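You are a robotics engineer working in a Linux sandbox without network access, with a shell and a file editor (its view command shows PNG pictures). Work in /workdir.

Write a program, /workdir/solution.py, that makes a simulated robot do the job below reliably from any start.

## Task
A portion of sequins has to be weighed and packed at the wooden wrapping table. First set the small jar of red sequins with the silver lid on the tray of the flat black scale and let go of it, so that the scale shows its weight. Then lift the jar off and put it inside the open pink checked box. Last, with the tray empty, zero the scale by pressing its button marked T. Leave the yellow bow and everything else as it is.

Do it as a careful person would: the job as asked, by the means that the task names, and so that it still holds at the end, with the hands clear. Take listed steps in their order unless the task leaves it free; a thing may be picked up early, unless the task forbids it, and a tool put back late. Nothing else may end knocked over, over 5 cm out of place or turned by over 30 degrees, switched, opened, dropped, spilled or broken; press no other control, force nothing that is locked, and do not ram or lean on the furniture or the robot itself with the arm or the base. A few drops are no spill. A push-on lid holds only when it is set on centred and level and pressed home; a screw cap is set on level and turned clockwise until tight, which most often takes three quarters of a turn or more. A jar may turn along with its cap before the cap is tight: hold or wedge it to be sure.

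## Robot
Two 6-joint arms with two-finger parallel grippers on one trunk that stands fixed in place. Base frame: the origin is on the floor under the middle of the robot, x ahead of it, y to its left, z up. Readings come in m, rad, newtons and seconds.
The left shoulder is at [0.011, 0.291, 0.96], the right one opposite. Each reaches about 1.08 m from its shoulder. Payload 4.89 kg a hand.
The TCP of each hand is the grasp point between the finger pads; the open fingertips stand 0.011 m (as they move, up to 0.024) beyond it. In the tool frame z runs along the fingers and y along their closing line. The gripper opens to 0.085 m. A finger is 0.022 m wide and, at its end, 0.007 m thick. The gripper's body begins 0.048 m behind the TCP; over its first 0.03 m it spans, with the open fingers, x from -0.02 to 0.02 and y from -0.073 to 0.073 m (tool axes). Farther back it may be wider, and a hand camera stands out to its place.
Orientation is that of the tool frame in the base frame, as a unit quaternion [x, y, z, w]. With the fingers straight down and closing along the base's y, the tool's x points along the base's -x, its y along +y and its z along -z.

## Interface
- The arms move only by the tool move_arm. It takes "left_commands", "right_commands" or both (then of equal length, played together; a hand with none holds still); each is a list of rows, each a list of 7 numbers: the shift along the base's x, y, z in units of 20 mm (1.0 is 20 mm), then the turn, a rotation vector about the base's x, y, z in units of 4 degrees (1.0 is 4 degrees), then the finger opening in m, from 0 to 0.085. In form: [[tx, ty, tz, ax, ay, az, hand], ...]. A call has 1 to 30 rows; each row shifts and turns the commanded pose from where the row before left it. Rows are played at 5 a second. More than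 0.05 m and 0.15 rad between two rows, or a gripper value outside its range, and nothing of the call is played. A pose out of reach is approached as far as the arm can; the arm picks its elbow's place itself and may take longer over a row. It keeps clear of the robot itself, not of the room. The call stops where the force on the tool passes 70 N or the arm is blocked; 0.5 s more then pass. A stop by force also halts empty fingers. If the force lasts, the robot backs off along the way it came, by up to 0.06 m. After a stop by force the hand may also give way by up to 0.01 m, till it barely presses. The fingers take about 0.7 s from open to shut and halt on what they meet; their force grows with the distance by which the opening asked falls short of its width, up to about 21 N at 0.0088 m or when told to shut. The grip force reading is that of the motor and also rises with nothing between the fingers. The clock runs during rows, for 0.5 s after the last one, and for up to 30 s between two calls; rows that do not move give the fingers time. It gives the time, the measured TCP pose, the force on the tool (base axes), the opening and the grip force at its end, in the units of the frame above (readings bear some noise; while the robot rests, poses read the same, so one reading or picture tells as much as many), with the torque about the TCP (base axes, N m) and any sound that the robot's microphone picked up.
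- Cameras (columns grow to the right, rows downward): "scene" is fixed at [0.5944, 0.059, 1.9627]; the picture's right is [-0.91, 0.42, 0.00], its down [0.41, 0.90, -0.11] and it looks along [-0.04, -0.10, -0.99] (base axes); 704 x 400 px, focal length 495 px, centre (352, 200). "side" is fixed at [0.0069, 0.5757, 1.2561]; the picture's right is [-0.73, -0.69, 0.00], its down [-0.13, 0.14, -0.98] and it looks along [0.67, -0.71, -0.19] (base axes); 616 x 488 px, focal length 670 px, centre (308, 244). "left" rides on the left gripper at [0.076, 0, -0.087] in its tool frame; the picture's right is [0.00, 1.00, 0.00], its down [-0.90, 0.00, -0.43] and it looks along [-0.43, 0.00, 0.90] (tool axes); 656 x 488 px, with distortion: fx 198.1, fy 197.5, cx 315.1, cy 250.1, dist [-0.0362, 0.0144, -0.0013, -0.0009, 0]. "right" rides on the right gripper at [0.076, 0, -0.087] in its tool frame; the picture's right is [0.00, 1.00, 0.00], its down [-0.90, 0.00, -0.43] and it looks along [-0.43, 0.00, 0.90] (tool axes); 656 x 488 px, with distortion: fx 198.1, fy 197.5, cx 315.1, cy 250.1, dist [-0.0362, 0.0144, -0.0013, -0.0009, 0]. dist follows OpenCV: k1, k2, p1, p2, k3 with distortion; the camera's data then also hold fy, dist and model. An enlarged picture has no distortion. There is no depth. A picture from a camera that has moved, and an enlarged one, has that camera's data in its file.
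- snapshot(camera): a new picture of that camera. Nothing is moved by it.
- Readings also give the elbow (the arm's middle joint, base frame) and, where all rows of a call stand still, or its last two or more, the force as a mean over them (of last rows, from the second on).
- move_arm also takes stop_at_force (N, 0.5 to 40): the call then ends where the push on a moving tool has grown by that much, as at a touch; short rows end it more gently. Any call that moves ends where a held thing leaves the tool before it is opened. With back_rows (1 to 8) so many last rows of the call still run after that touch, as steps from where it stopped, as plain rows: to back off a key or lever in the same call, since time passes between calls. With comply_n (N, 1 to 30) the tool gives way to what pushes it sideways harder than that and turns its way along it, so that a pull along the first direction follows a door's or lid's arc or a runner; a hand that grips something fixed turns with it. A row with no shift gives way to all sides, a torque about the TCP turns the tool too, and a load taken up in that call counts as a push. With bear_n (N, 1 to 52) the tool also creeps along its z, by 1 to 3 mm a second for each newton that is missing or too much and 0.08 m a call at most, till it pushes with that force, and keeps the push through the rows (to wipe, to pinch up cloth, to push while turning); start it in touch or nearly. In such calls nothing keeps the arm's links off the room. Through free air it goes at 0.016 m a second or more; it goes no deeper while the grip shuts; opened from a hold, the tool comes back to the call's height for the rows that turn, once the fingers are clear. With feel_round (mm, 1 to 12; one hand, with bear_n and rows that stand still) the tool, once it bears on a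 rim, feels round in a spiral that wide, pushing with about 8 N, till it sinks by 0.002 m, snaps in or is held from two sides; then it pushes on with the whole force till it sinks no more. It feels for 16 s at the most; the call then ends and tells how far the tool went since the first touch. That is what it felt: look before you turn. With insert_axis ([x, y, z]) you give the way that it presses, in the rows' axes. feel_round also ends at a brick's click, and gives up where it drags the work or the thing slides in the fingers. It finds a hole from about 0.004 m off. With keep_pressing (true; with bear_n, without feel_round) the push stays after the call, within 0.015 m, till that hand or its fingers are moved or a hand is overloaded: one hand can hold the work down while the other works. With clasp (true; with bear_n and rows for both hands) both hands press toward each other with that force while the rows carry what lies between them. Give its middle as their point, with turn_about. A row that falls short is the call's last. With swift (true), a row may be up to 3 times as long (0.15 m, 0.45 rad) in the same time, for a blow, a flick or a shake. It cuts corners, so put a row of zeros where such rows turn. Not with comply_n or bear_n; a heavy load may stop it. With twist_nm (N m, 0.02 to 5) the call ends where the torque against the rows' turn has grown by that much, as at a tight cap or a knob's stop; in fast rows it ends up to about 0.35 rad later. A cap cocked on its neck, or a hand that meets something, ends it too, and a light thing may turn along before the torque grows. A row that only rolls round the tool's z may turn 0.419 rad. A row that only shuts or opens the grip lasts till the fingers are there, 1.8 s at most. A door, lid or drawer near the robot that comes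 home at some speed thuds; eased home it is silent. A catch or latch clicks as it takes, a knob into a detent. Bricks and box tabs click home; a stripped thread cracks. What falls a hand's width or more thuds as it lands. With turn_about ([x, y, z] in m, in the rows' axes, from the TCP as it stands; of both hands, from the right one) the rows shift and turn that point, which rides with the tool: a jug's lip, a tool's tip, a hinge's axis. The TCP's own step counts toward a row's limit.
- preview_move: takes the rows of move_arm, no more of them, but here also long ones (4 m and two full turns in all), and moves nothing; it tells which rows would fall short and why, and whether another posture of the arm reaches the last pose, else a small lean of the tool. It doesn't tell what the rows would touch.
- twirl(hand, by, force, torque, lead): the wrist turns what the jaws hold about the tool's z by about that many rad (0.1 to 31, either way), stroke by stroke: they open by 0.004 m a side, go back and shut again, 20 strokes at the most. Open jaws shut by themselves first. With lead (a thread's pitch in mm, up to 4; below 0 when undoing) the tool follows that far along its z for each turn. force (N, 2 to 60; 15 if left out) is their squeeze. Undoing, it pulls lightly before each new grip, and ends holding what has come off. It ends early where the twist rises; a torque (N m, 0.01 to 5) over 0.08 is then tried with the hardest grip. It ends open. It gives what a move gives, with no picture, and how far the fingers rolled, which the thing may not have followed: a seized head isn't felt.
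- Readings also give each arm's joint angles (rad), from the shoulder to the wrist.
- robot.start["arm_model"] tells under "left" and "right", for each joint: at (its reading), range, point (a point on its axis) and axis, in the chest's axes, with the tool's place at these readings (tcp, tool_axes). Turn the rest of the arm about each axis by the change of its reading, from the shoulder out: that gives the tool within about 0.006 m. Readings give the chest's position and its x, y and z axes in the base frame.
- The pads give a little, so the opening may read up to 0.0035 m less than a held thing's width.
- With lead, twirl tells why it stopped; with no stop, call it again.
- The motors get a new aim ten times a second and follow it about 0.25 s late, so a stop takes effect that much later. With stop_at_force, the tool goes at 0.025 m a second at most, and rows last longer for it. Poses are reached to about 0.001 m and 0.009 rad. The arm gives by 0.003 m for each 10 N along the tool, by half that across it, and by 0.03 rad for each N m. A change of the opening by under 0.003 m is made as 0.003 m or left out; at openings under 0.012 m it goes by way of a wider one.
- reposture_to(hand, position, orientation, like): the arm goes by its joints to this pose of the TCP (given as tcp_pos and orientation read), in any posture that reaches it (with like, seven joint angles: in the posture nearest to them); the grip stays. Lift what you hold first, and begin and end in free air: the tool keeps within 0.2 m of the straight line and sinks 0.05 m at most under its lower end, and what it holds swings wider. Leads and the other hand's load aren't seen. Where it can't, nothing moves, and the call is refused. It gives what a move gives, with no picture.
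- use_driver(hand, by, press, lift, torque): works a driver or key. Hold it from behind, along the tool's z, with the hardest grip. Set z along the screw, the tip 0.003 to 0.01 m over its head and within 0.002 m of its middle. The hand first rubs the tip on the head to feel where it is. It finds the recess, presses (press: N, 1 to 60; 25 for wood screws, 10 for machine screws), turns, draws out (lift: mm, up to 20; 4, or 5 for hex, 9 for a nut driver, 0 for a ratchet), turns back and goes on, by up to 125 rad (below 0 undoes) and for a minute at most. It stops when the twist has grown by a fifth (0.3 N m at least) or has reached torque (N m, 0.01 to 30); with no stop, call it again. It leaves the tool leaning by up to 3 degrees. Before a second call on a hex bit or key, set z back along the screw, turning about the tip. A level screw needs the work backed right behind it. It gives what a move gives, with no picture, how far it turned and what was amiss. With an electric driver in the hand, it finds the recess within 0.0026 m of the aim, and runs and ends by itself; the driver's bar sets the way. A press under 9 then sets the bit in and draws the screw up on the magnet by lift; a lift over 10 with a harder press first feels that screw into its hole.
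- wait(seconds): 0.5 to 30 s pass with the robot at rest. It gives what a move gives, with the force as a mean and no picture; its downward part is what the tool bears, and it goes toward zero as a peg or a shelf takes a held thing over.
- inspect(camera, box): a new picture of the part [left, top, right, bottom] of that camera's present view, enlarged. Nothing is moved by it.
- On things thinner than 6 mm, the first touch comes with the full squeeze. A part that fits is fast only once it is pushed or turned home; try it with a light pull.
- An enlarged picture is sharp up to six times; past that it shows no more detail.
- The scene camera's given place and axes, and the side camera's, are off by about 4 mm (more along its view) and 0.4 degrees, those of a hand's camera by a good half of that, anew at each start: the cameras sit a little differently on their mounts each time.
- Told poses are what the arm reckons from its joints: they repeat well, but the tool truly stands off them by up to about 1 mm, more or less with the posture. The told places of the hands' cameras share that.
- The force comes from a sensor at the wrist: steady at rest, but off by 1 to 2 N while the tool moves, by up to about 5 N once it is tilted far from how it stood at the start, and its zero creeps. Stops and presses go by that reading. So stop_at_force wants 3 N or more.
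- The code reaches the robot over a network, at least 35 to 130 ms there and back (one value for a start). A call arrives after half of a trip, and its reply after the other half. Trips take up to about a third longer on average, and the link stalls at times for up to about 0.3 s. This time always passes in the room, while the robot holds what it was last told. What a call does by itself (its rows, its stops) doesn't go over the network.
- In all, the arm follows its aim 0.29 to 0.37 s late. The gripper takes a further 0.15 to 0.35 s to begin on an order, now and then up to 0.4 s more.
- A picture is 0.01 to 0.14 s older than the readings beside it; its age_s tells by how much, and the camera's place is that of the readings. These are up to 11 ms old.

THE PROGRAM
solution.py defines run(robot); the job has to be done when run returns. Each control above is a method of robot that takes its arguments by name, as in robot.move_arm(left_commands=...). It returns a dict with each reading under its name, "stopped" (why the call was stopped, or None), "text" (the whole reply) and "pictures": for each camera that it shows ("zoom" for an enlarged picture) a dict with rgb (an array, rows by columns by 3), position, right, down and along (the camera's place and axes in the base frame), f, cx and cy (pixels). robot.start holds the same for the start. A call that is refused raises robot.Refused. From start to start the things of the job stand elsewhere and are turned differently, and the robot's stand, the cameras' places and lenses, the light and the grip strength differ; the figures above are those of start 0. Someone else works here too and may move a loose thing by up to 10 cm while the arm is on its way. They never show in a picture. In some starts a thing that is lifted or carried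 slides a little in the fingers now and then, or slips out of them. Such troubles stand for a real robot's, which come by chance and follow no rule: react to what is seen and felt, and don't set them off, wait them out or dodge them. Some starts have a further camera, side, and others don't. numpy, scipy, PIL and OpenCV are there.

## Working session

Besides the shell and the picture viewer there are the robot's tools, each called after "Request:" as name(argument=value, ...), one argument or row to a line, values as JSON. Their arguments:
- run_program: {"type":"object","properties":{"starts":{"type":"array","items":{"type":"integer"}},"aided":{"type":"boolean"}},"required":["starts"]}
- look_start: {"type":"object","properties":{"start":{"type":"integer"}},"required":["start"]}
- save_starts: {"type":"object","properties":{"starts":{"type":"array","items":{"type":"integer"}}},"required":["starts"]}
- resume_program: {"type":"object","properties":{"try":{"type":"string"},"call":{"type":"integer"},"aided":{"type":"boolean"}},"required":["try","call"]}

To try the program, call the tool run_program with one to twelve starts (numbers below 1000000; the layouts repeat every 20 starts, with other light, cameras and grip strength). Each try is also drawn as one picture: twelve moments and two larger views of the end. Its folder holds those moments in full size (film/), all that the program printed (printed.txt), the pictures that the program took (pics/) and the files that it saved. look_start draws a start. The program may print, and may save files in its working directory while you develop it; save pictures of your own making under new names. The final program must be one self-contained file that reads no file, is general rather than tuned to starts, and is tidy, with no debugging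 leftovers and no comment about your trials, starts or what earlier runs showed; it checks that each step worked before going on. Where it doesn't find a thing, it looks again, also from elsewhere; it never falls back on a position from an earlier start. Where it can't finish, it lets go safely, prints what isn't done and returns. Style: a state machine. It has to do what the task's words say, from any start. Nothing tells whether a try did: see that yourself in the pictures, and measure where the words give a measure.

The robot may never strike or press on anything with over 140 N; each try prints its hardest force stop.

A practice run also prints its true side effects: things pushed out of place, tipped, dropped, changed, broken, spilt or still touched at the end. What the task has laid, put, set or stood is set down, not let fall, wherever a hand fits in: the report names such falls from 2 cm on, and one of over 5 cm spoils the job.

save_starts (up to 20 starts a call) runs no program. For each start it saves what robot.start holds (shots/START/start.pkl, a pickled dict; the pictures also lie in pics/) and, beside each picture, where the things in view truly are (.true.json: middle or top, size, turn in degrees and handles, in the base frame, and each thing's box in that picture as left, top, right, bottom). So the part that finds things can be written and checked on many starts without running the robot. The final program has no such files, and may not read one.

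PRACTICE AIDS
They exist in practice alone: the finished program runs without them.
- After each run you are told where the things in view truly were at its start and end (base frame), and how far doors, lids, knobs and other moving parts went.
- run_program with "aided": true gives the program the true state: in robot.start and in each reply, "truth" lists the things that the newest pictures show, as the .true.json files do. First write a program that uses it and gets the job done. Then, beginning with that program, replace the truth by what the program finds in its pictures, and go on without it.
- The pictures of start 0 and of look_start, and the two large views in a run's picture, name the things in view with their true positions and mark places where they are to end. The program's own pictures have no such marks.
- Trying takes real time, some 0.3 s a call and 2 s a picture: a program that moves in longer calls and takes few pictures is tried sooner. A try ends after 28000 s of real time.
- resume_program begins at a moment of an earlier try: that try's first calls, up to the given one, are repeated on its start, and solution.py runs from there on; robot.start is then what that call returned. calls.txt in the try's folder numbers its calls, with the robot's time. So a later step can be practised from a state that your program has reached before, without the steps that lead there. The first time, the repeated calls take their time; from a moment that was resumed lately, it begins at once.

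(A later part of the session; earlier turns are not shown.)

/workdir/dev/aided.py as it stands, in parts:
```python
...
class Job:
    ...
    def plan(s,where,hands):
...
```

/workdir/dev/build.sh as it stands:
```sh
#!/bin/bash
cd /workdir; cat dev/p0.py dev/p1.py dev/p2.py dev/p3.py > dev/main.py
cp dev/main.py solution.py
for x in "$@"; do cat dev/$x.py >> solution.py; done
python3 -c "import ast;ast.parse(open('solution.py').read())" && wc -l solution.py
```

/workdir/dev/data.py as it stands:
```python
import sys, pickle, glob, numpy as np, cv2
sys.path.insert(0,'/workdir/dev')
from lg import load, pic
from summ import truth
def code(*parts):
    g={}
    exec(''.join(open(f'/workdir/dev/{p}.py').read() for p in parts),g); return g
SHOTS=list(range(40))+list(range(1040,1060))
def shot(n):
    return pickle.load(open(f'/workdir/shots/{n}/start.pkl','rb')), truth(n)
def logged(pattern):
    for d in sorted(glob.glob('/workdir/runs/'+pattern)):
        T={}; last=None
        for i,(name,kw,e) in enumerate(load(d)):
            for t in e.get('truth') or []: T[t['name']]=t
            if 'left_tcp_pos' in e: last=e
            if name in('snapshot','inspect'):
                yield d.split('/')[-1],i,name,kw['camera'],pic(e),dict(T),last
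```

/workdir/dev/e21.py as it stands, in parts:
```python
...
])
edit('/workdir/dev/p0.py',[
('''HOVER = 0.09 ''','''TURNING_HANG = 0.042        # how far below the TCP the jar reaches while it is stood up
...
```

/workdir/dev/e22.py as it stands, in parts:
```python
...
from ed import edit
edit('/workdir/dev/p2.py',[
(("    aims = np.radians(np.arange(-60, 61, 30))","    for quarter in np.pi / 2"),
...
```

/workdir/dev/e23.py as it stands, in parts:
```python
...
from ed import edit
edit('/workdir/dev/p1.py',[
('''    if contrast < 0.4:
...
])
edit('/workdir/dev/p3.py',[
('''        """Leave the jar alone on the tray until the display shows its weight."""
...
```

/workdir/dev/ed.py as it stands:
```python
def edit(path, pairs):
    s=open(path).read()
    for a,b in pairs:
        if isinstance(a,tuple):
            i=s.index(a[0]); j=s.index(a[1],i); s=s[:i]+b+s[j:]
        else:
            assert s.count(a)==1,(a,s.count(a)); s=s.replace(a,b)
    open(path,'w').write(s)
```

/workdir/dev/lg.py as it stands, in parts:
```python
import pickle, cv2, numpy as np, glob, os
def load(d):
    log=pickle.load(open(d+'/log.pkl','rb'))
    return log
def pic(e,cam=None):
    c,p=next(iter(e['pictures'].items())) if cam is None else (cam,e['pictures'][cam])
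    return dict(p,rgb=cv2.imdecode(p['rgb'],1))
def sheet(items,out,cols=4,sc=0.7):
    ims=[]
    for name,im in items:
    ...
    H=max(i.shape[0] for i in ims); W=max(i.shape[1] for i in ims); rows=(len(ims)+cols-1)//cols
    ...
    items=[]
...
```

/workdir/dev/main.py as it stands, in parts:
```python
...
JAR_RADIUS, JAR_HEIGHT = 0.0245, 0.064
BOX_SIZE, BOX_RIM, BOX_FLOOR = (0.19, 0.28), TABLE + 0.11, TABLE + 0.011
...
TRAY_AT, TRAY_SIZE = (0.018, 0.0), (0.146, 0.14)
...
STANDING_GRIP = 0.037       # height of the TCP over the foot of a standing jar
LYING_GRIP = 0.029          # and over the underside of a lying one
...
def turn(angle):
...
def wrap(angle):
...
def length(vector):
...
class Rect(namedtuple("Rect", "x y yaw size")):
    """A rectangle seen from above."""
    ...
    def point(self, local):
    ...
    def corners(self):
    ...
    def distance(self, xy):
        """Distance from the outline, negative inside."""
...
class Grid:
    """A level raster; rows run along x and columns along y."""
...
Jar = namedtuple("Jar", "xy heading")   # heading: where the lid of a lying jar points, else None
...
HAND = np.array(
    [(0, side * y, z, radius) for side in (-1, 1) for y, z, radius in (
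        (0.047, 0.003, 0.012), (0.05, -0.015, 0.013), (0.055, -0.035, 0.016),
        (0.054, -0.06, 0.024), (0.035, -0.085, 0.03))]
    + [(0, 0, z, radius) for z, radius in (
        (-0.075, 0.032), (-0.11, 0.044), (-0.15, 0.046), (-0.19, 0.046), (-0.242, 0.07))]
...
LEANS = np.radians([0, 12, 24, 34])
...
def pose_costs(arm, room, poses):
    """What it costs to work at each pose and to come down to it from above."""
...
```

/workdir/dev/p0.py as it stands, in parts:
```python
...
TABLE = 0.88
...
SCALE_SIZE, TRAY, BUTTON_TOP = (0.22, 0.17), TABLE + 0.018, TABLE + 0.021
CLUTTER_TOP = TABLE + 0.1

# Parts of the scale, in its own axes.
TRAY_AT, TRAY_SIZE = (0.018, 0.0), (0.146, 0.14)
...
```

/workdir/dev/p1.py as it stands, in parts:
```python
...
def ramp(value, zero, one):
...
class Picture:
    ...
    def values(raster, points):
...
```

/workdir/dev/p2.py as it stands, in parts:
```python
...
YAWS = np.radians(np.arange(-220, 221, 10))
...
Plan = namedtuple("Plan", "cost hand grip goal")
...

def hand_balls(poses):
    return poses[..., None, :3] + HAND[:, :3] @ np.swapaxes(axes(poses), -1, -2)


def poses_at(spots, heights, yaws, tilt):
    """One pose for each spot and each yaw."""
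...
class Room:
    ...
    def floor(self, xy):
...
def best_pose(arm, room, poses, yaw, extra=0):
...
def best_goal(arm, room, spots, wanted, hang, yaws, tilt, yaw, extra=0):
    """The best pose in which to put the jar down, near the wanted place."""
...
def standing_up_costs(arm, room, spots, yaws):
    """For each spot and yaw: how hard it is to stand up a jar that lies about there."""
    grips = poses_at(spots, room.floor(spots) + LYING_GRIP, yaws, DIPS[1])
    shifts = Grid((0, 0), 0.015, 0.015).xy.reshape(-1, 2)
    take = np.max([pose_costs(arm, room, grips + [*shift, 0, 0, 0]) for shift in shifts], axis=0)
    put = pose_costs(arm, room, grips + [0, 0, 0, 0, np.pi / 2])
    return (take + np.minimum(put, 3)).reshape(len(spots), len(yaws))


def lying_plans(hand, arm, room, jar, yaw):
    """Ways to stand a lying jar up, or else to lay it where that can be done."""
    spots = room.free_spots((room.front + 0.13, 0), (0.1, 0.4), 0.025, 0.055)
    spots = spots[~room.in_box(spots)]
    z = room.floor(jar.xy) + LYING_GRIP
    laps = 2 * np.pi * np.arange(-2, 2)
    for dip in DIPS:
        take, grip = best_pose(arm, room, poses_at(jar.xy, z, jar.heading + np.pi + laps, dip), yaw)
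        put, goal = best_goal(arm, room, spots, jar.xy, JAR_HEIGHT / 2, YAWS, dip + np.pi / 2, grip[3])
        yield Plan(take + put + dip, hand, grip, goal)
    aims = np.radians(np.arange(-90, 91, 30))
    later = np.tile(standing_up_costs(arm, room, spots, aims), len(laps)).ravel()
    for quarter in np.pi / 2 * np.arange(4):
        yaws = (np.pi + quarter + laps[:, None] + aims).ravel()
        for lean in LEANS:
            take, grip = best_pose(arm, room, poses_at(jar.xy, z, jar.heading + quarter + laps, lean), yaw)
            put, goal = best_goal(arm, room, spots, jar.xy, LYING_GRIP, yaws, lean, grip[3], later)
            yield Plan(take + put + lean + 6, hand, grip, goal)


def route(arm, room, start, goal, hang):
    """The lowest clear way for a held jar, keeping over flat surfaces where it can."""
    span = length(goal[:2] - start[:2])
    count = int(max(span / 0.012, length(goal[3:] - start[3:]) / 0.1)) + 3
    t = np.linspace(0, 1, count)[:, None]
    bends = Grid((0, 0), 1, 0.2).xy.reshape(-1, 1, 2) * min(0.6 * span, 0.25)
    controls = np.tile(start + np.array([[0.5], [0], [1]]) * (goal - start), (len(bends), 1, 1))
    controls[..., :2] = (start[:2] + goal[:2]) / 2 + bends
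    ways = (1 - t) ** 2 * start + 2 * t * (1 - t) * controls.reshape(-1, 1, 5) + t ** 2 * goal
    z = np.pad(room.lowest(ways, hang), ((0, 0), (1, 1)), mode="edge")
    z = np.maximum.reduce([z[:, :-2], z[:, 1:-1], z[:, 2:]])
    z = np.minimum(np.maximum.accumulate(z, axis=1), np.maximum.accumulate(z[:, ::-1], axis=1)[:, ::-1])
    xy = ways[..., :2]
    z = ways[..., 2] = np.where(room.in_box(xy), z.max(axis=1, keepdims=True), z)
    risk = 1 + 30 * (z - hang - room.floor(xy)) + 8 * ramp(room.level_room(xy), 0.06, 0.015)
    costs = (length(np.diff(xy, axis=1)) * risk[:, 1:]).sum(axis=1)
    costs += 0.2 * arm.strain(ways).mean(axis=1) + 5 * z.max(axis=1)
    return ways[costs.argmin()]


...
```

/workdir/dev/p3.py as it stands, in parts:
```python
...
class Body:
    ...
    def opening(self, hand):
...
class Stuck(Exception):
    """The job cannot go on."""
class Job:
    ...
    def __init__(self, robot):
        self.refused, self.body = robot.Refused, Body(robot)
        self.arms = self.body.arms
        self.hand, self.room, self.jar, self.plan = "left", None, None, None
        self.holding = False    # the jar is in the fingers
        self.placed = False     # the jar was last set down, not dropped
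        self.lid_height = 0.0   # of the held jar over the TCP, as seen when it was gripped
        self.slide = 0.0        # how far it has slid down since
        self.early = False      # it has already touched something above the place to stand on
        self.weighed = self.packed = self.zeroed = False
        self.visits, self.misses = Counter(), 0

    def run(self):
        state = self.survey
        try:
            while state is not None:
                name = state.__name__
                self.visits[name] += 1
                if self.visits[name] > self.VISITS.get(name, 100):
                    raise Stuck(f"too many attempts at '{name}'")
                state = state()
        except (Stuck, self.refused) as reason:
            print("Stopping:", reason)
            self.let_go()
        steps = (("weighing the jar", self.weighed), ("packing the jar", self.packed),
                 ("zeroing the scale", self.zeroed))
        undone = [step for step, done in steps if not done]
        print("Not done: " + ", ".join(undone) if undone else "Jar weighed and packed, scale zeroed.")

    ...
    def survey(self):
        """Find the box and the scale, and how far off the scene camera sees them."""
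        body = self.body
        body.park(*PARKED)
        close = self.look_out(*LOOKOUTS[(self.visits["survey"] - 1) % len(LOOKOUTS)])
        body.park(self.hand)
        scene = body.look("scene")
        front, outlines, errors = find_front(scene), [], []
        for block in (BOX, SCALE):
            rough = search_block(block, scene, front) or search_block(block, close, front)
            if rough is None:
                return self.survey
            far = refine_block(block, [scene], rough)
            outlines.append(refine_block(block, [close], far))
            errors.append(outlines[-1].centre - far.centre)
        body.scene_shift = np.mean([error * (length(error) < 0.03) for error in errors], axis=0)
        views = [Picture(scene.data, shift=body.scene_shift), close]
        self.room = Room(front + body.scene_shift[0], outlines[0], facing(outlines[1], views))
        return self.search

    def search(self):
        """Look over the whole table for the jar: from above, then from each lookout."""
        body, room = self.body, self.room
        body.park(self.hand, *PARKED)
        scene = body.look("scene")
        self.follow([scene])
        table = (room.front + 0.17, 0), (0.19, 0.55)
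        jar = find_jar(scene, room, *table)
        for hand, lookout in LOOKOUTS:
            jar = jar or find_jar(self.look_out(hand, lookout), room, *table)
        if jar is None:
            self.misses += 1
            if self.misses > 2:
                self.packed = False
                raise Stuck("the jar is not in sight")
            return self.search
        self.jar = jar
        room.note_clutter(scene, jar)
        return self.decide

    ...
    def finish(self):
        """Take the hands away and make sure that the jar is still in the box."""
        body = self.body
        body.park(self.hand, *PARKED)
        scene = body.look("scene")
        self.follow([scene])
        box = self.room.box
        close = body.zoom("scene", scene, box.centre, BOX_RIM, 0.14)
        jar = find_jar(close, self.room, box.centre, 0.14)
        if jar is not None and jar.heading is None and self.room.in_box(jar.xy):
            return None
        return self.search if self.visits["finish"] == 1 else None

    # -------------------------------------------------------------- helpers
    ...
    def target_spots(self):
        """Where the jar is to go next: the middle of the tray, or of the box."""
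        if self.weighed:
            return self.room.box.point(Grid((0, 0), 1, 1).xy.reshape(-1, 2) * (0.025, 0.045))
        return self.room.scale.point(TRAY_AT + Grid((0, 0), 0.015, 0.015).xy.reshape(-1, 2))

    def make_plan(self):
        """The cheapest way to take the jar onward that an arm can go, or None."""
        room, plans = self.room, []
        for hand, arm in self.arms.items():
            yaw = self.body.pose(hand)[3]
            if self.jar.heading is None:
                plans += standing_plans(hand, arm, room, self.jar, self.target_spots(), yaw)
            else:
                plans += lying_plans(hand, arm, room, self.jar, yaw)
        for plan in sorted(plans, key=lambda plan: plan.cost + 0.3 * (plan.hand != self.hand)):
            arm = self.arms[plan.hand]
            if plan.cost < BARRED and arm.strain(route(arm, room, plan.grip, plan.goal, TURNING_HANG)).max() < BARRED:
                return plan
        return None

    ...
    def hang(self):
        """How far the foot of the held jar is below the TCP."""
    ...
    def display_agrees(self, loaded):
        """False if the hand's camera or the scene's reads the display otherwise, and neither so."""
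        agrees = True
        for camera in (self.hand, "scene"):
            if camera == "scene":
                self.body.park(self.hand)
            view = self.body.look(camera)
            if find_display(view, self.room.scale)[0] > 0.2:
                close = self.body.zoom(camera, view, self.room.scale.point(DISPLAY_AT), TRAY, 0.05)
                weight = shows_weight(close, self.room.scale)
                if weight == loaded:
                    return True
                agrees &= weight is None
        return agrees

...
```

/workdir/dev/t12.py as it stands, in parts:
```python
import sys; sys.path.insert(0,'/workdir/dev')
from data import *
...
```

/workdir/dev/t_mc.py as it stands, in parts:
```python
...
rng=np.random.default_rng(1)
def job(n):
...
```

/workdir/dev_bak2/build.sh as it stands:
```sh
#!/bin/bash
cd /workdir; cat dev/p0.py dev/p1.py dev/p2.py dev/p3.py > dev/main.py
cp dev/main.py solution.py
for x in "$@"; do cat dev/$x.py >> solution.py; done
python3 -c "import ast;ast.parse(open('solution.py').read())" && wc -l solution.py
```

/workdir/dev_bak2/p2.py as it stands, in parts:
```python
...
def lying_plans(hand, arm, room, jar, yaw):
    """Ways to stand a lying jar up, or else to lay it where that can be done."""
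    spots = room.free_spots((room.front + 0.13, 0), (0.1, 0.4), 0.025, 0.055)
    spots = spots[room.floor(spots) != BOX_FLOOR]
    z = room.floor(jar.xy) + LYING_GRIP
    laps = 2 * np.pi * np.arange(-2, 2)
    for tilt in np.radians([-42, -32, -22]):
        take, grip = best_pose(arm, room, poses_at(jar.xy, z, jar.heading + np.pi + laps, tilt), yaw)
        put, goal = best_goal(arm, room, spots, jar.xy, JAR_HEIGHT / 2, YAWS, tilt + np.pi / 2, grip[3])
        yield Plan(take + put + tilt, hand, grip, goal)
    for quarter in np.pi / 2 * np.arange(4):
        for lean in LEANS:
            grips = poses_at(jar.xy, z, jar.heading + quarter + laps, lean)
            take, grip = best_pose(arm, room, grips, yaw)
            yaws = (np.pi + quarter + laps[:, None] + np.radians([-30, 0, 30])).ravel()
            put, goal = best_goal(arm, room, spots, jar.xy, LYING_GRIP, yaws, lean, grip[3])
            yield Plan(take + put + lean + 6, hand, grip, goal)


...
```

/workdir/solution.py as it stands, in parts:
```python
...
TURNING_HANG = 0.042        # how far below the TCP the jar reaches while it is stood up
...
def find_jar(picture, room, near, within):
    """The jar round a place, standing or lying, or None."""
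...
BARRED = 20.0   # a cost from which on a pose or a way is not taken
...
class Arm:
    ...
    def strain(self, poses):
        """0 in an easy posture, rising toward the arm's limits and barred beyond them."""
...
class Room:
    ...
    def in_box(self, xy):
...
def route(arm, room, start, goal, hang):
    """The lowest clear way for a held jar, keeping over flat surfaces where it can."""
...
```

```bash
cd /workdir && cat > dev/e24.py <<'EOF'
import sys; sys.path.insert(0,'/workdir/dev')
from ed import edit
edit('/workdir/dev/p3.py',[
('''        self.weighed = self.packed = self.zeroed = False
        self.visits, self.misses = Counter(), 0
''','''        self.misled = False     # it was not found where it had been seen from afar
        self.weighed = self.packed = self.zeroed = False
        self.visits = Counter()
'''),
('''        except (Stuck, self.refused) as reason:
''','''        except Exception as reason:
'''),
('''        jar = find_jar(scene, room, *table)
''','''        jar = None if self.misled else find_jar(scene, room, *table)
        self.misled = False
'''),
('''            self.misses += 1
            if self.misses > 2:
                self.packed = False
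                raise Stuck("the jar is not in sight")
            return self.search
''','''            return self.search
'''),
('''            if jar is None:
                return self.search
            before, self.jar''','''            if jar is None:
                self.misled = True
                return self.search
            before, self.jar'''),
('''        if jar is not None and jar.heading is None and self.room.in_box(jar.xy):
            return None
        return self.search if self.visits["finish"] == 1 else None
''','''        inside = jar is not None and jar.heading is None and self.room.in_box(jar.xy)
        if inside or self.visits["finish"] > 1:
            return None
        self.packed = False
        return self.search
'''),
('''            arm = self.arms[plan.hand]
            if plan.cost < BARRED and arm.strain(route(arm, room, plan.grip, plan.goal, TURNING_HANG)).max() < BARRED:
                return plan
''','''            if plan.cost < BARRED:
                arm = self.arms[plan.hand]
                if arm.strain(route(arm, room, plan.grip, plan.goal, TURNING_HANG)).max() < BARRED:
                    return plan
'''),
('''        """False if the hand's camera or the scene's reads the display otherwise, and neither so."""
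''','''        """Check for a weight (or a zero) by hand and scene camera; False if only the opposite is read."""
'''),
])
EOF
python3 dev/e24.py && dev/build.sh && awk 'length>105{print FILENAME": "FNR": "length}' solution.py; python3 -m pyflakes solution.py 2>&1 | head; python3 - <<'EOF'
import re,ast
s=open('/workdir/solution.py').read()
t=ast.parse(s)
names=[n.name for n in ast.walk(t) if isinstance(n,(ast.FunctionDef,ast.ClassDef))]+[x.id for n in t.body if isinstance(n,ast.Assign) for y in n.targets for x in ast.walk(y) if isinstance(x,ast.Name)]
print([n for n in names if len(re.findall(r'\b'+n+r'\b',s))<2])
for f in ast.walk(t):
    if isinstance(f,ast.FunctionDef):
        st={x.id for x in ast.walk(f) if isinstance(x,ast.Name) and isinstance(x.ctx,ast.Store)}|{a.arg for a in f.args.args}
        ld={x.id for x in ast.walk(f) if isinstance(x,ast.Name) and isinstance(x.ctx,ast.Load)}
        if st-ld-{'_','self'}: print(f.name,st-ld)
EOF
grep -n "0.84" solution.py
```

```text
1228 solution.py
solution.py: 309: 109
solution.py: 322: 109
solution.py: 714: 107
solution.py: 1170: 109
solution.py: 1186: 107
solution.py: 1201: 106
python3.13: No module named pyflakes
[]
581:                  | (self.base[0] + wrist[..., 0] > 0.84))
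```

```bash
cd /workdir && for n in 309 322 714 1170 1186 1201; do sed -n "${n}p" solution.py; done; python3 dev/lg.py 2 0.8 011_start44:4,6
```

```text
        return np.mean(values(cosine, lines) * np.cos(normal) + values(sine, lines) * np.sin(normal), axis=1)
        scores = ramp(body - beside, 0.1, 0.3) * ramp(band, 0.35, 0.1) * ramp(step, 0.1, 0.5) * 2.2 * outline
            take, grip = best_pose(arm, room, poses_at(jar.xy, z, jar.heading + quarter + laps, lean), yaw)
        poses = poses_at(spots, room.floor(spots) + self.hang(), here[3] + np.array([0, -0.6, 0.6]), here[4])
        return self.body.opening(self.hand) > 0.04 and "left the tool" not in str(self.body.now["stopped"])
        """Check for a weight (or a zero) by hand and scene camera; False if only the opposite is read."""
```

View /workdir/runs/011_start44/film.png

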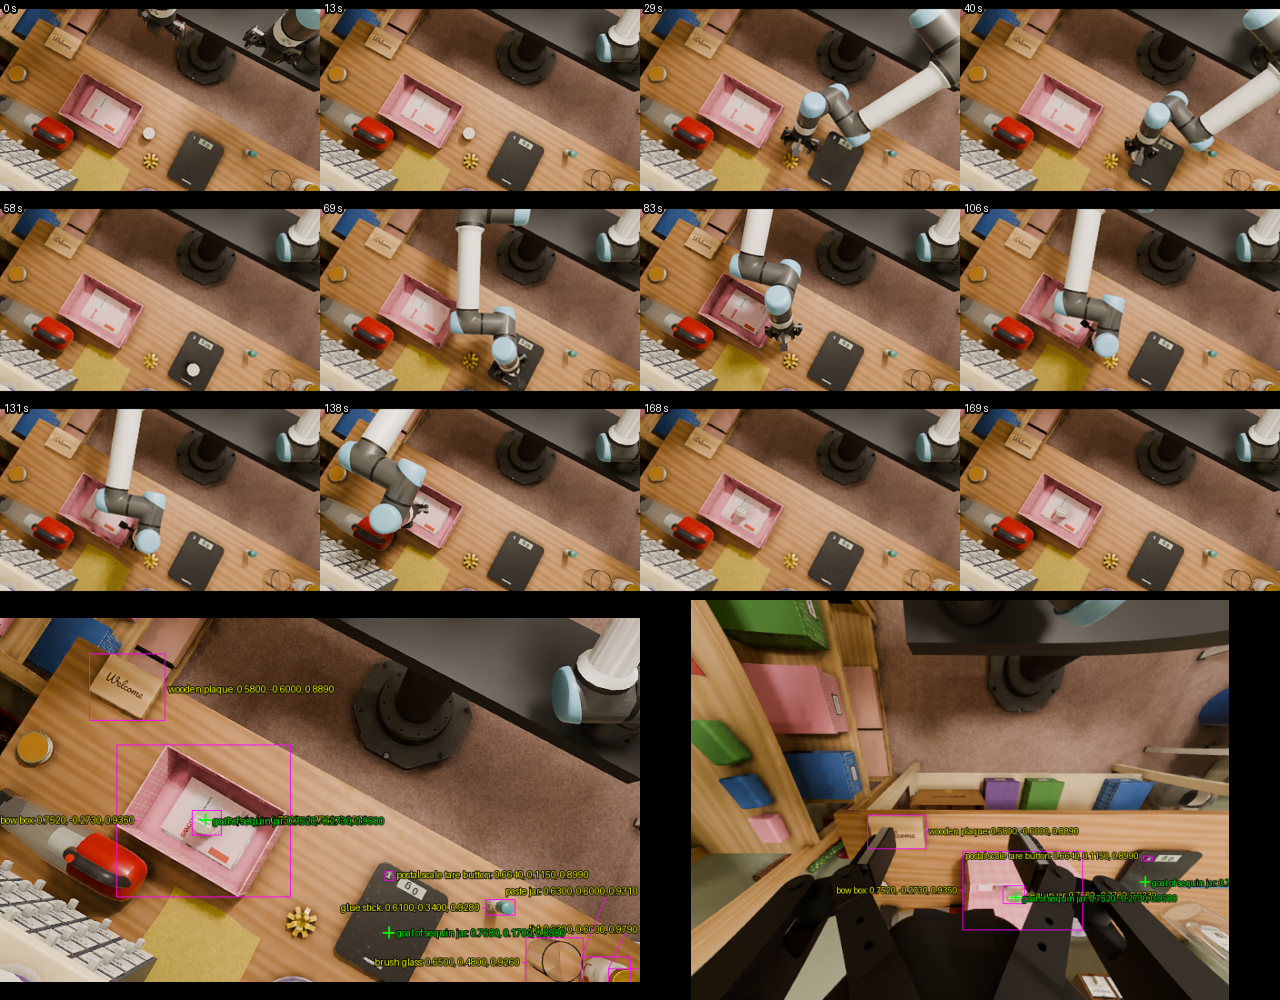

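```bash
cd /workdir && cat > dev/e25.py <<'EOF'
import sys; sys.path.insert(0,'/workdir/dev')
from ed import edit
edit('/workdir/dev/p0.py',[
('''CLUTTER_TOP = TABLE + 0.1
''','''CLUTTER_TOP = TABLE + 0.1
BACK = 0.84   # a wrist stays short of this x, clear of the tall things at the back of the table
'''),
])
edit('/workdir/dev/p1.py',[
('''        return np.mean(values(cosine, lines) * np.cos(normal) + values(sine, lines) * np.sin(normal), axis=1)
''','''        fits = values(cosine, lines) * np.cos(normal) + values(sine, lines) * np.sin(normal)
        return fits.mean(axis=1)
'''),
('''        scores = ramp(body - beside, 0.1, 0.3) * ramp(band, 0.35, 0.1) * ramp(step, 0.1, 0.5) * 2.2 * outline
''','''        colours = ramp(body - beside, 0.1, 0.3) * ramp(band, 0.35, 0.1) * ramp(step, 0.1, 0.5)
        scores = 2.2 * colours * outline
'''),
])
edit('/workdir/dev/p2.py',[
("wrist[..., 0] > 0.84","wrist[..., 0] > BACK"),
('''            take, grip = best_pose(arm, room, poses_at(jar.xy, z, jar.heading + quarter + laps, lean), yaw)
''','''            grips = poses_at(jar.xy, z, jar.heading + quarter + laps, lean)
            take, grip = best_pose(arm, room, grips, yaw)
'''),
])
edit('/workdir/dev/p3.py',[
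('''        poses = poses_at(spots, room.floor(spots) + self.hang(), here[3] + np.array([0, -0.6, 0.6]), here[4])
''','''        yaws = here[3] + np.array([0, -0.6, 0.6])
        poses = poses_at(spots, room.floor(spots) + self.hang(), yaws, here[4])
'''),
('''        return self.body.opening(self.hand) > 0.04 and "left the tool" not in str(self.body.now["stopped"])
''','''        lost = "left the tool" in str(self.body.now["stopped"])
        return not lost and self.body.opening(self.hand) > 0.04
'''),
('''        """Check for a weight (or a zero) by hand and scene camera; False if only the opposite is read."""
''','''        """Look for a weight, or a zero, with two cameras; False if only the opposite is read."""
'''),
])
EOF
python3 dev/e25.py && dev/build.sh wrap tip
```

```text
1334 solution.py
```

Request:
run_program(
  starts=[62,64,66,71,73,76],
  aided=true,
)

```text
start 62: the program ran to its end; ended at 258 s after 176 calls; force stops 0; side effects: none; picture: runs/012_start62/film.png
truly, at the start (base frame, m): sequin jar middle [0.591, 0.145, 0.912], turned -107.0 degrees; postal scale pan top [0.768, 0.22, 0.898], turned -90.0 degrees; bow box middle [0.682, -0.287, 0.935], turned 147.0 degrees; postal scale tare button middle [0.664, 0.165, 0.899], slid to -0.0 (shut 0.0, open 0.002); glue stick middle [0.61, 0.39, 0.928], turned 90.0 degrees; envelope middle [0.683, -0.284, 0.889], turned 146.0 degrees; envelope middle [0.678, -0.286, 0.885], turned 148.0 degrees
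truly, at the end (base frame, m): sequin jar middle [0.687, -0.283, 0.923], turned -100.0 degrees; postal scale pan top [0.768, 0.22, 0.898], turned -90.0 degrees; bow box middle [0.682, -0.287, 0.935], turned 147.0 degrees; postal scale tare button middle [0.664, 0.165, 0.899], slid to -0.0 (shut 0.0, open 0.002); glue stick middle [0.61, 0.39, 0.928], turned 90.0 degrees; wooden plaque middle [0.58, -0.55, 0.889], turned 90.0 degrees; lid middle [0.63, 0.65, 0.979], turned 90.0 degrees; brush glass middle [0.65, 0.53, 0.926], turned 90.0 degrees; paste jar middle [0.63, 0.65, 0.931], turned 90.0 degrees; paint bottle middle [0.404, -0.857, 1.249], turned 179.0 degrees; paint bottle middle [0.463, -0.852, 1.249], turned 179.0 degrees; envelope middle [0.678, -0.286, 0.885], turned 148.0 degrees; paint bottle middle [0.518, -0.861, 1.249], turned -173.0 degrees; envelope middle [0.683, -0.284, 0.889], turned 146.0 degrees
truly, parts that move: postal scale tare button slides from 0 (shut) to 2 (open) mm: -0 at the start, -0 to 1.6 on the way, -0 at the end; chains drawer slides from 0 (shut) to 105 (open) mm: -0 at the start, -0 to -0 on the way, -0 at the end; pegs drawer slides from 0 (shut) to 105 (open) mm: 0 at the start, 0 to 0 on the way, 0 at the end; bumpers drawer slides from 0 (shut) to 105 (open) mm: 0 at the start, 0 to 0 on the way, 0 at the end; corks drawer slides from 0 (shut) to 105 (open) mm: 0 at the start, 0 to 0 on the way, 0 at the end; dowels drawer slides from 0 (shut) to 105 (open) mm: 0 at the start, 0 to 0 on the way, 0 at the end; bulbs drawer slides from 0 (shut) to 105 (open) mm: 0 at the start, 0 to 0 on the way, 0 at the end; rivets drawer slides from 0 (shut) to 105 (open) mm: 0 at the start, 0 to 0 on the way, 0 at the end
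Jar weighed and packed, scale zeroed.
sur sea app app gra wit appL gra car set wit app gra car set wit wei app gra wit appL gra car set wit appL gra car set wit app gra car set wit tar fin

start 64: the program ran to its end; ended at 212 s after 152 calls; force stops 0; side effects: none; picture: runs/012_start64/film.png
truly, at the start (base frame, m): sequin jar middle [0.741, -0.062, 0.912], turned -176.0 degrees; postal scale pan top [0.768, 0.17, 0.898], turned -90.0 degrees; bow box middle [0.752, -0.273, 0.935], turned 0.0 degrees; postal scale tare button middle [0.664, 0.115, 0.899], slid to -0.0 (shut 0.0, open 0.002); glue stick middle [0.61, 0.34, 0.928], turned 90.0 degrees
truly, at the end (base frame, m): sequin jar middle [0.778, -0.271, 0.923], turned 101.0 degrees; postal scale pan top [0.768, 0.17, 0.898], turned -90.0 degrees; bow box middle [0.753, -0.273, 0.935], turned 0.0 degrees; postal scale tare button middle [0.664, 0.115, 0.899], slid to -0.0 (shut 0.0, open 0.002); lid middle [0.63, 0.6, 0.979], turned 90.0 degrees; glue stick middle [0.61, 0.34, 0.928], turned 90.0 degrees; brush glass middle [0.65, 0.48, 0.926], turned 90.0 degrees; wooden plaque middle [0.58, -0.6, 0.889], turned 90.0 degrees; paste jar middle [0.63, 0.6, 0.931], turned 90.0 degrees
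truly, parts that move: postal scale tare button slides from 0 (shut) to 2 (open) mm: -0 at the start, -0 to 1.5 on the way, -0 at the end; spare keys drawer slides from 0 (shut) to 105 (open) mm: 0 at the start, 0 to 0 on the way, 0 at the end; staples drawer slides from 0 (shut) to 105 (open) mm: 0 at the start, 0 to 0 on the way, 0 at the end; rivets drawer slides from 0 (shut) to 105 (open) mm: 0 at the start, 0 to 0 on the way, 0 at the end; screw eyes drawer slides from 0 (shut) to 105 (open) mm: 0 at the start, 0 to 0 on the way, 0 at the end; clips drawer slides from 0 (shut) to 105 (open) mm: 0 at the start, 0 to 0 on the way, 0 at the end; chains drawer slides from 0 (shut) to 105 (open) mm: -0 at the start, -0 to -0 on the way, -0 at the end; bumpers drawer slides from 0 (shut) to 105 (open) mm: 0 at the start, 0 to 0 on the way, 0 at the end
Jar weighed and packed, scale zeroed.
sur sea app app gra wit appL gra car set wit app gra car set wit wei app gra wit appL gra car set wit app gra car set wit tar fin

start 66: the program ran to its end; ended at 221 s after 166 calls; force stops 0; side effects: none; picture: runs/012_start66/film.png
truly, at the start (base frame, m): sequin jar middle [0.583, 0.175, 0.912], turned 105.0 degrees; postal scale pan top [0.768, 0.27, 0.898], turned -90.0 degrees; bow box middle [0.674, -0.118, 0.935], turned 103.0 degrees; postal scale tare button middle [0.664, 0.215, 0.899], slid to -0.0 (shut 0.0, open 0.002); envelope middle [0.677, -0.117, 0.889], turned 102.0 degrees; envelope middle [0.672, -0.114, 0.885], turned 104.0 degrees
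truly, at the end (base frame, m): sequin jar middle [0.675, -0.117, 0.923], turned 121.0 degrees; postal scale pan top [0.768, 0.27, 0.898], turned -90.0 degrees; bow box middle [0.674, -0.118, 0.935], turned 103.0 degrees; postal scale tare button middle [0.664, 0.215, 0.899], slid to -0.0 (shut 0.0, open 0.002); glue stick middle [0.61, 0.44, 0.928], turned 90.0 degrees; wooden plaque middle [0.58, -0.5, 0.889], turned 90.0 degrees; paint bottle middle [0.404, -0.807, 1.249], turned 179.0 degrees; paint bottle middle [0.464, -0.802, 1.249], turned 179.0 degrees; brush glass middle [0.65, 0.58, 0.926], turned 90.0 degrees; lid middle [0.63, 0.7, 0.979], turned 90.0 degrees; paint bottle middle [0.518, -0.811, 1.249], turned -173.0 degrees; paste jar middle [0.63, 0.7, 0.931], turned 90.0 degrees; paint bottle middle [0.624, -0.808, 1.249], turned 173.0 degrees; glitter jar middle [0.438, -0.896, 1.232], turned -174.0 degrees
truly, parts that move: postal scale tare button slides from 0 (shut) to 2 (open) mm: -0 at the start, -0 to 1.6 on the way, -0 at the end; pegs drawer slides from 0 (shut) to 105 (open) mm: 0 at the start, 0 to 0 on the way, 0 at the end; chains drawer slides from 0 (shut) to 105 (open) mm: -0 at the start, -0 to -0 on the way, -0 at the end; dowels drawer slides from 0 (shut) to 105 (open) mm: 0 at the start, 0 to 0 on the way, 0 at the end; corks drawer slides from 0 (shut) to 105 (open) mm: 0 at the start, 0 to 0 on the way, 0 at the end; rivets drawer slides from 0 (shut) to 105 (open) mm: 0 at the start, 0 to 0 on the way, 0 at the end; bumpers drawer slides from 0 (shut) to 105 (open) mm: 0 at the start, 0 to 0 on the way, 0 at the end; hinges drawer slides from 0 (shut) to 105 (open) mm: -0 at the start, -0 to -0 on the way, -0 at the end
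Jar weighed and packed, scale zeroed.
sur sea app app app gra wit appL gra car set wit wei app gra wit sea appL gra car set car set wit appL gra car set wit app gra car car set wit tar fin

start 71: the program ran to its end; ended at 160 s after 98 calls; force stops 0; side effects: sequin jar x was dropped, not set down; sequin jar was let fall 14 cm into its place; picture: runs/012_start71/film.png
truly, at the start (base frame, m): sequin jar middle [0.587, 0.132, 0.912], turned 25.0 degrees; postal scale pan top [0.768, 0.27, 0.898], turned -90.0 degrees; bow box middle [0.67, -0.179, 0.935], turned 159.0 degrees; postal scale tare button middle [0.664, 0.215, 0.899], slid to -0.0 (shut 0.0, open 0.002)
truly, at the end (base frame, m): sequin jar middle [0.65, -0.276, 0.914], turned -41.0 degrees; postal scale pan top [0.768, 0.27, 0.898], turned -90.0 degrees; bow box middle [0.67, -0.179, 0.935], turned 159.0 degrees; postal scale tare button middle [0.664, 0.215, 0.899], slid to -0.0 (shut 0.0, open 0.002); glue stick middle [0.61, 0.44, 0.928], turned 90.0 degrees; wooden plaque middle [0.58, -0.5, 0.889], turned 90.0 degrees; paint bottle middle [0.404, -0.807, 1.249], turned 179.0 degrees; paint bottle middle [0.463, -0.802, 1.249], turned 179.0 degrees; brush glass middle [0.65, 0.58, 0.926], turned 90.0 degrees; paint bottle middle [0.304, -0.811, 1.249], turned 174.0 degrees; lid middle [0.63, 0.7, 0.979], turned 90.0 degrees; paint bottle middle [0.518, -0.811, 1.249], turned -173.0 degrees; paint bottle middle [0.252, -0.804, 1.249], turned 179.0 degrees; paint bottle middle [0.207, -0.807, 1.249], turned 174.0 degrees; paste jar middle [0.63, 0.7, 0.931], turned 90.0 degrees; paint bottle middle [0.623, -0.809, 1.249], turned 173.0 degrees
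truly, parts that move: postal scale tare button slides from 0 (shut) to 2 (open) mm: -0 at the start, -0 to 1.5 on the way, -0 at the end; chains drawer slides from 0 (shut) to 105 (open) mm: -0 at the start, -0 to -0 on the way, -0 at the end; corks drawer slides from 0 (shut) to 105 (open) mm: 0 at the start, 0 to 0 on the way, 0 at the end; bumpers drawer slides from 0 (shut) to 105 (open) mm: 0 at the start, 0 to 0 on the way, 0 at the end; rivets drawer slides from 0 (shut) to 105 (open) mm: 0 at the start, 0 to 0 on the way, 0 at the end; springs drawer slides from 0 (shut) to 105 (open) mm: -0 at the start, -0 to -0 on the way, -0 at the end; bulbs drawer slides from 0 (shut) to 105 (open) mm: 0 at the start, 0 to 0 on the way, 0 at the end; clips drawer slides from 0 (shut) to 105 (open) mm: 0 at the start, 0 to 0 on the way, 0 at the end
Stopping: no hand can take the jar without touching something else
Not done: packing the jar
sur sea app app gra wit appL gra car set wit wei app app gra wit pee pee pee tar fin sea

start 73: the program ran to its end; ended at 244 s after 175 calls; force stops 0; side effects: none; picture: runs/012_start73/film.png
truly, at the start (base frame, m): sequin jar middle [0.749, 0.003, 0.912], turned -97.0 degrees; postal scale pan top [0.768, 0.22, 0.898], turned -90.0 degrees; bow box middle [0.681, -0.29, 0.935], turned 105.0 degrees; postal scale tare button middle [0.664, 0.165, 0.899], slid to -0.0 (shut 0.0, open 0.002); glue stick middle [0.61, 0.39, 0.928], turned 90.0 degrees
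truly, at the end (base frame, m): sequin jar middle [0.687, -0.293, 0.923], turned 135.0 degrees; postal scale pan top [0.768, 0.22, 0.898], turned -90.0 degrees; bow box middle [0.681, -0.29, 0.935], turned 105.0 degrees; postal scale tare button middle [0.664, 0.165, 0.899], slid to -0.0 (shut 0.0, open 0.002); glue stick middle [0.61, 0.39, 0.928], turned 90.0 degrees; wooden plaque middle [0.58, -0.55, 0.889], turned 90.0 degrees; lid middle [0.63, 0.65, 0.979], turned 90.0 degrees; brush glass middle [0.65, 0.53, 0.926], turned 90.0 degrees; paste jar middle [0.63, 0.65, 0.931], turned 90.0 degrees; paint bottle middle [0.463, -0.852, 1.249], turned 179.0 degrees; envelope middle [0.683, -0.29, 0.889], turned 104.0 degrees; paint bottle middle [0.518, -0.861, 1.249], turned -173.0 degrees; envelope middle [0.679, -0.286, 0.885], turned 105.0 degrees
truly, parts that move: postal scale tare button slides from 0 (shut) to 2 (open) mm: -0 at the start, -0 to 1.8 on the way, -0 at the end; spare keys drawer slides from 0 (shut) to 105 (open) mm: 0 at the start, 0 to 0 on the way, 0 at the end; staples drawer slides from 0 (shut) to 105 (open) mm: 0 at the start, 0 to 0 on the way, 0 at the end; rivets drawer slides from 0 (shut) to 105 (open) mm: 0 at the start, 0 to 0 on the way, 0 at the end; clips drawer slides from 0 (shut) to 105 (open) mm: 0 at the start, 0 to 0 on the way, 0 at the end; screw eyes drawer slides from 0 (shut) to 105 (open) mm: 0 at the start, 0 to 0 on the way, 0 at the end; pegs drawer slides from 0 (shut) to 105 (open) mm: 0 at the start, 0 to 0 on the way, 0 at the end; chains drawer slides from 0 (shut) to 105 (open) mm: -0 at the start, -0 to -0 on the way, -0 at the end
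Jar weighed and packed, scale zeroed.
sur sea app gra wit appL gra car set wit wei app gra wit appL gra car set wit appL gra car set wit app gra car car* car* set wit app gra car set wit tar fin

start 76: the program ran to its end; ended at 148 s after 109 calls; force stops 0; side effects: sequin jar x was dropped, not set down; sequin jar was let fall 15 cm into its place; picture: runs/012_start76/film.png
truly, at the start (base frame, m): sequin jar middle [0.78, -0.06, 0.912], turned 155.0 degrees; postal scale pan top [0.768, 0.22, 0.898], turned -90.0 degrees; bow box middle [0.727, -0.305, 0.935], turned 17.0 degrees; postal scale tare button middle [0.664, 0.165, 0.899], slid to -0.0 (shut 0.0, open 0.002); glue stick middle [0.61, 0.39, 0.928], turned 90.0 degrees
truly, at the end (base frame, m): sequin jar middle [0.814, -0.353, 0.914], turned -163.0 degrees; postal scale pan top [0.768, 0.22, 0.898], turned -90.0 degrees; bow box middle [0.727, -0.305, 0.935], turned 17.0 degrees; postal scale tare button middle [0.664, 0.165, 0.899], slid to -0.0 (shut 0.0, open 0.002); glue stick middle [0.61, 0.39, 0.928], turned 90.0 degrees; wooden plaque middle [0.58, -0.55, 0.889], turned 90.0 degrees; lid middle [0.63, 0.65, 0.979], turned 90.0 degrees; brush glass middle [0.65, 0.53, 0.926], turned 90.0 degrees; paste jar middle [0.63, 0.65, 0.931], turned 90.0 degrees; paint bottle middle [0.404, -0.857, 1.249], turned 179.0 degrees; paint bottle middle [0.464, -0.852, 1.249], turned 179.0 degrees; paint bottle middle [0.304, -0.861, 1.249], turned 174.0 degrees; paint bottle middle [0.518, -0.861, 1.249], turned -173.0 degrees; paint bottle middle [0.252, -0.854, 1.249], turned 179.0 degrees
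truly, parts that move: postal scale tare button slides from 0 (shut) to 2 (open) mm: -0 at the start, -0 to 1.6 on the way, -0 at the end; spare keys drawer slides from 0 (shut) to 105 (open) mm: 0 at the start, 0 to 0 on the way, 0 at the end; staples drawer slides from 0 (shut) to 105 (open) mm: 0 at the start, 0 to 0 on the way, 0 at the end; hearts drawer slides from 0 (shut) to 105 (open) mm: -0 at the start, -0 to -0 on the way, -0 at the end; pom poms drawer slides from 0 (shut) to 105 (open) mm: 0 at the start, 0 to 0 on the way, 0 at the end; screw eyes drawer slides from 0 (shut) to 105 (open) mm: 0 at the start, 0 to 0 on the way, 0 at the end; rivets drawer slides from 0 (shut) to 105 (open) mm: 0 at the start, 0 to 0 on the way, 0 at the end; fuses drawer slides from 0 (shut) to 105 (open) mm: 0 at the start, 0 to 0 on the way, 0 at the end
Stopping: no hand can take the jar without touching something else
Not done: packing the jar
sur sea app app gra wit sea app app gra car set wit wei app gra wit pee pee pee tar fin sea
```

```bash
cd /workdir && cat > dev/t13.py <<'EOF'
import sys; sys.path.insert(0,'/workdir/dev')
from t_mc import *
from collections import Counter
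C=Counter(); N=0
laps=2*np.pi*np.arange(-1,2)
def feas(J,jar,shifts,devs,leans):
    best=99
    for arm in J.arms.values():
        for lean in leans:
            yaws=(jar.heading+np.pi/2*np.arange(4)[:,None,None]+laps[:,None]+np.array(devs)).ravel()
            best=min(best,pose_costs(arm,J.room,poses_at(jar.xy+shifts,BOX_FLOOR+LYING_GRIP,yaws,lean)).min())
    return best<12
one=np.zeros((1,2)); nine=Grid((0,0),0.007,0.007).xy.reshape(-1,2)
H0=HAND.copy()
for n in range(0,20,2):
    J=job(n); room=J.room
    for k in range(30):
        h=rng.uniform(-np.pi,np.pi); xy=room.box.point(rng.uniform(-1,1,2)*(0.07,0.115))
        if room.box.distance(Rect(*xy,h,(0.064,0.049)).corners()).max()>-0.002: continue
        if k%2:
            d=turn(h)[:,1]*0.002
            while room.box.distance(Rect(*(xy+d),h,(0.064,0.049)).corners()).max()<-0.002: xy=xy+d
        jar=Jar(xy,h); N+=1
        C['now']+=feas(J,jar,one,[0],LEANS)
        C['shift']+=feas(J,jar,nine,[0],LEANS)
        C['dev']+=feas(J,jar,one,[-0.3,0,0.3],LEANS)
        C['both']+=feas(J,jar,nine,[-0.3,0,0.3],LEANS)
        C['dev2']+=feas(J,jar,one,[-0.5,-0.25,0,0.25,0.5],LEANS)
print(N,C)
EOF
python3 dev/t13.py
```

```text
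223 Counter({'both': np.int64(200), 'shift': np.int64(184), 'dev2': np.int64(178), 'dev': np.int64(162), 'now': np.int64(131)})
```

```bash
cd /workdir && cat > dev/e26.py <<'EOF'
import sys; sys.path.insert(0,'/workdir/dev')
from ed import edit
edit('/workdir/dev/p2.py',[
('''def hand_balls(poses):
''','''def neighbours(step):
    """Offsets to a place itself and to its eight neighbours."""
    return Grid((0, 0), 1, 1).xy.reshape(-1, 2) * step


def hand_balls(poses):
'''),
('''    shifts = Grid((0, 0), 0.015, 0.015).xy.reshape(-1, 2)
    take = np.max([pose_costs(arm, room, grips + [*shift, 0, 0, 0]) for shift in shifts], axis=0)
''','''    take = np.max([pose_costs(arm, room, grips + [*xy, 0, 0, 0]) for xy in neighbours(0.015)], axis=0)
'''),
(("    for quarter in np.pi / 2 * np.arange(4):","def route("),
'''    skews = (laps[:, None] + [0, -0.3, 0.3]).ravel()
    askew = (300 * length(neighbours(0.007))[:, None] + 6 * np.abs(wrap(skews))).ravel()
    for quarter in np.pi / 2 * np.arange(4):
        yaws = (np.pi + quarter + laps[:, None] + aims).ravel()
        for lean in LEANS:
            grips = poses_at(jar.xy + neighbours(0.007), z, jar.heading + quarter + skews, lean)
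            take, grip = best_pose(arm, room, grips, yaw, askew)
            put, goal = best_goal(arm, room, spots, jar.xy, LYING_GRIP, yaws, lean, grip[3], later)
            yield Plan(take + put + lean + 6, hand, grip, goal)


'''),
])
edit('/workdir/dev/p3.py',[
("self.room.box.point(Grid((0, 0), 1, 1).xy.reshape(-1, 2) * (0.025, 0.045))","self.room.box.point(neighbours((0.025, 0.045)))"),
("TRAY_AT + Grid((0, 0), 0.015, 0.015).xy.reshape(-1, 2)","TRAY_AT + neighbours(0.015)"),
])
EOF
python3 dev/e26.py && dev/build.sh wrap tip
cat > dev/t14.py <<'EOF'
import sys; sys.path.insert(0,'/workdir/dev')
from t_mc import *
rows=[]
for n in range(20):
    J=job(n); room=J.room
    J.weighed=True; J.jar=Jar(room.scale.point(TRAY_AT),None); p=J.make_plan(); arm=J.arms[p.hand]
    w=route(arm,room,p.grip,p.goal,STANDING_GRIP); xy=w[:,:2]; ds=np.r_[0,length(np.diff(xy,axis=0))]
    wall=np.abs(room.box.distance(xy))<JAR_RADIUS
    bad=np.array([not wl and min(pose_costs(a,room,poses_at(q,room.floor(q)+STANDING_GRIP,YAWS,l)).min() for a in J.arms.values() for l in LEANS)>15 for q,wl in zip(xy,wall)])
    high=w[:,2]-STANDING_GRIP-room.floor(xy)>0.05
    rows.append((ds.sum(),ds[high].sum(),ds[wall].sum(),ds[bad].sum(),ds[bad&room.in_box(xy)].sum()))
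rows=np.array(rows); print('len high wall bad badbox',rows.mean(axis=0)); print(rows[:,3])
EOF
(python3 dev/t14.py > /tmp/a.txt 2>&1 & python3 dev/t_mc2.py 0 14 > /tmp/b.txt 2>&1; wait); cat /tmp/a.txt /tmp/b.txt
```

```text
1340 solution.py
len high wall bad badbox [0.448 0.2   0.05  0.011 0.007]
[0.009 0.    0.035 0.    0.    0.009 0.01  0.01  0.013 0.    0.025 0.015 0.    0.012 0.009 0.    0.024 0.    0.034 0.015]
7 tab barred [ 0.846 -0.036] 108 box 0.044 scale 0.222 clut 0.109 0.4s
11 box barred [ 0.741 -0.089] 171 box -0.035 scale 0.280 clut 0.184 0.3s
13 box barred [ 0.788 -0.31 ] 256 box -0.041 scale 0.444 clut 0.089 0.5s
Counter({'tab erect': 40, 'tab relay erect': 37, 'box relay erect': 24, 'box barred': 2, 'tab barred': 1, 'box erect': 1})
```

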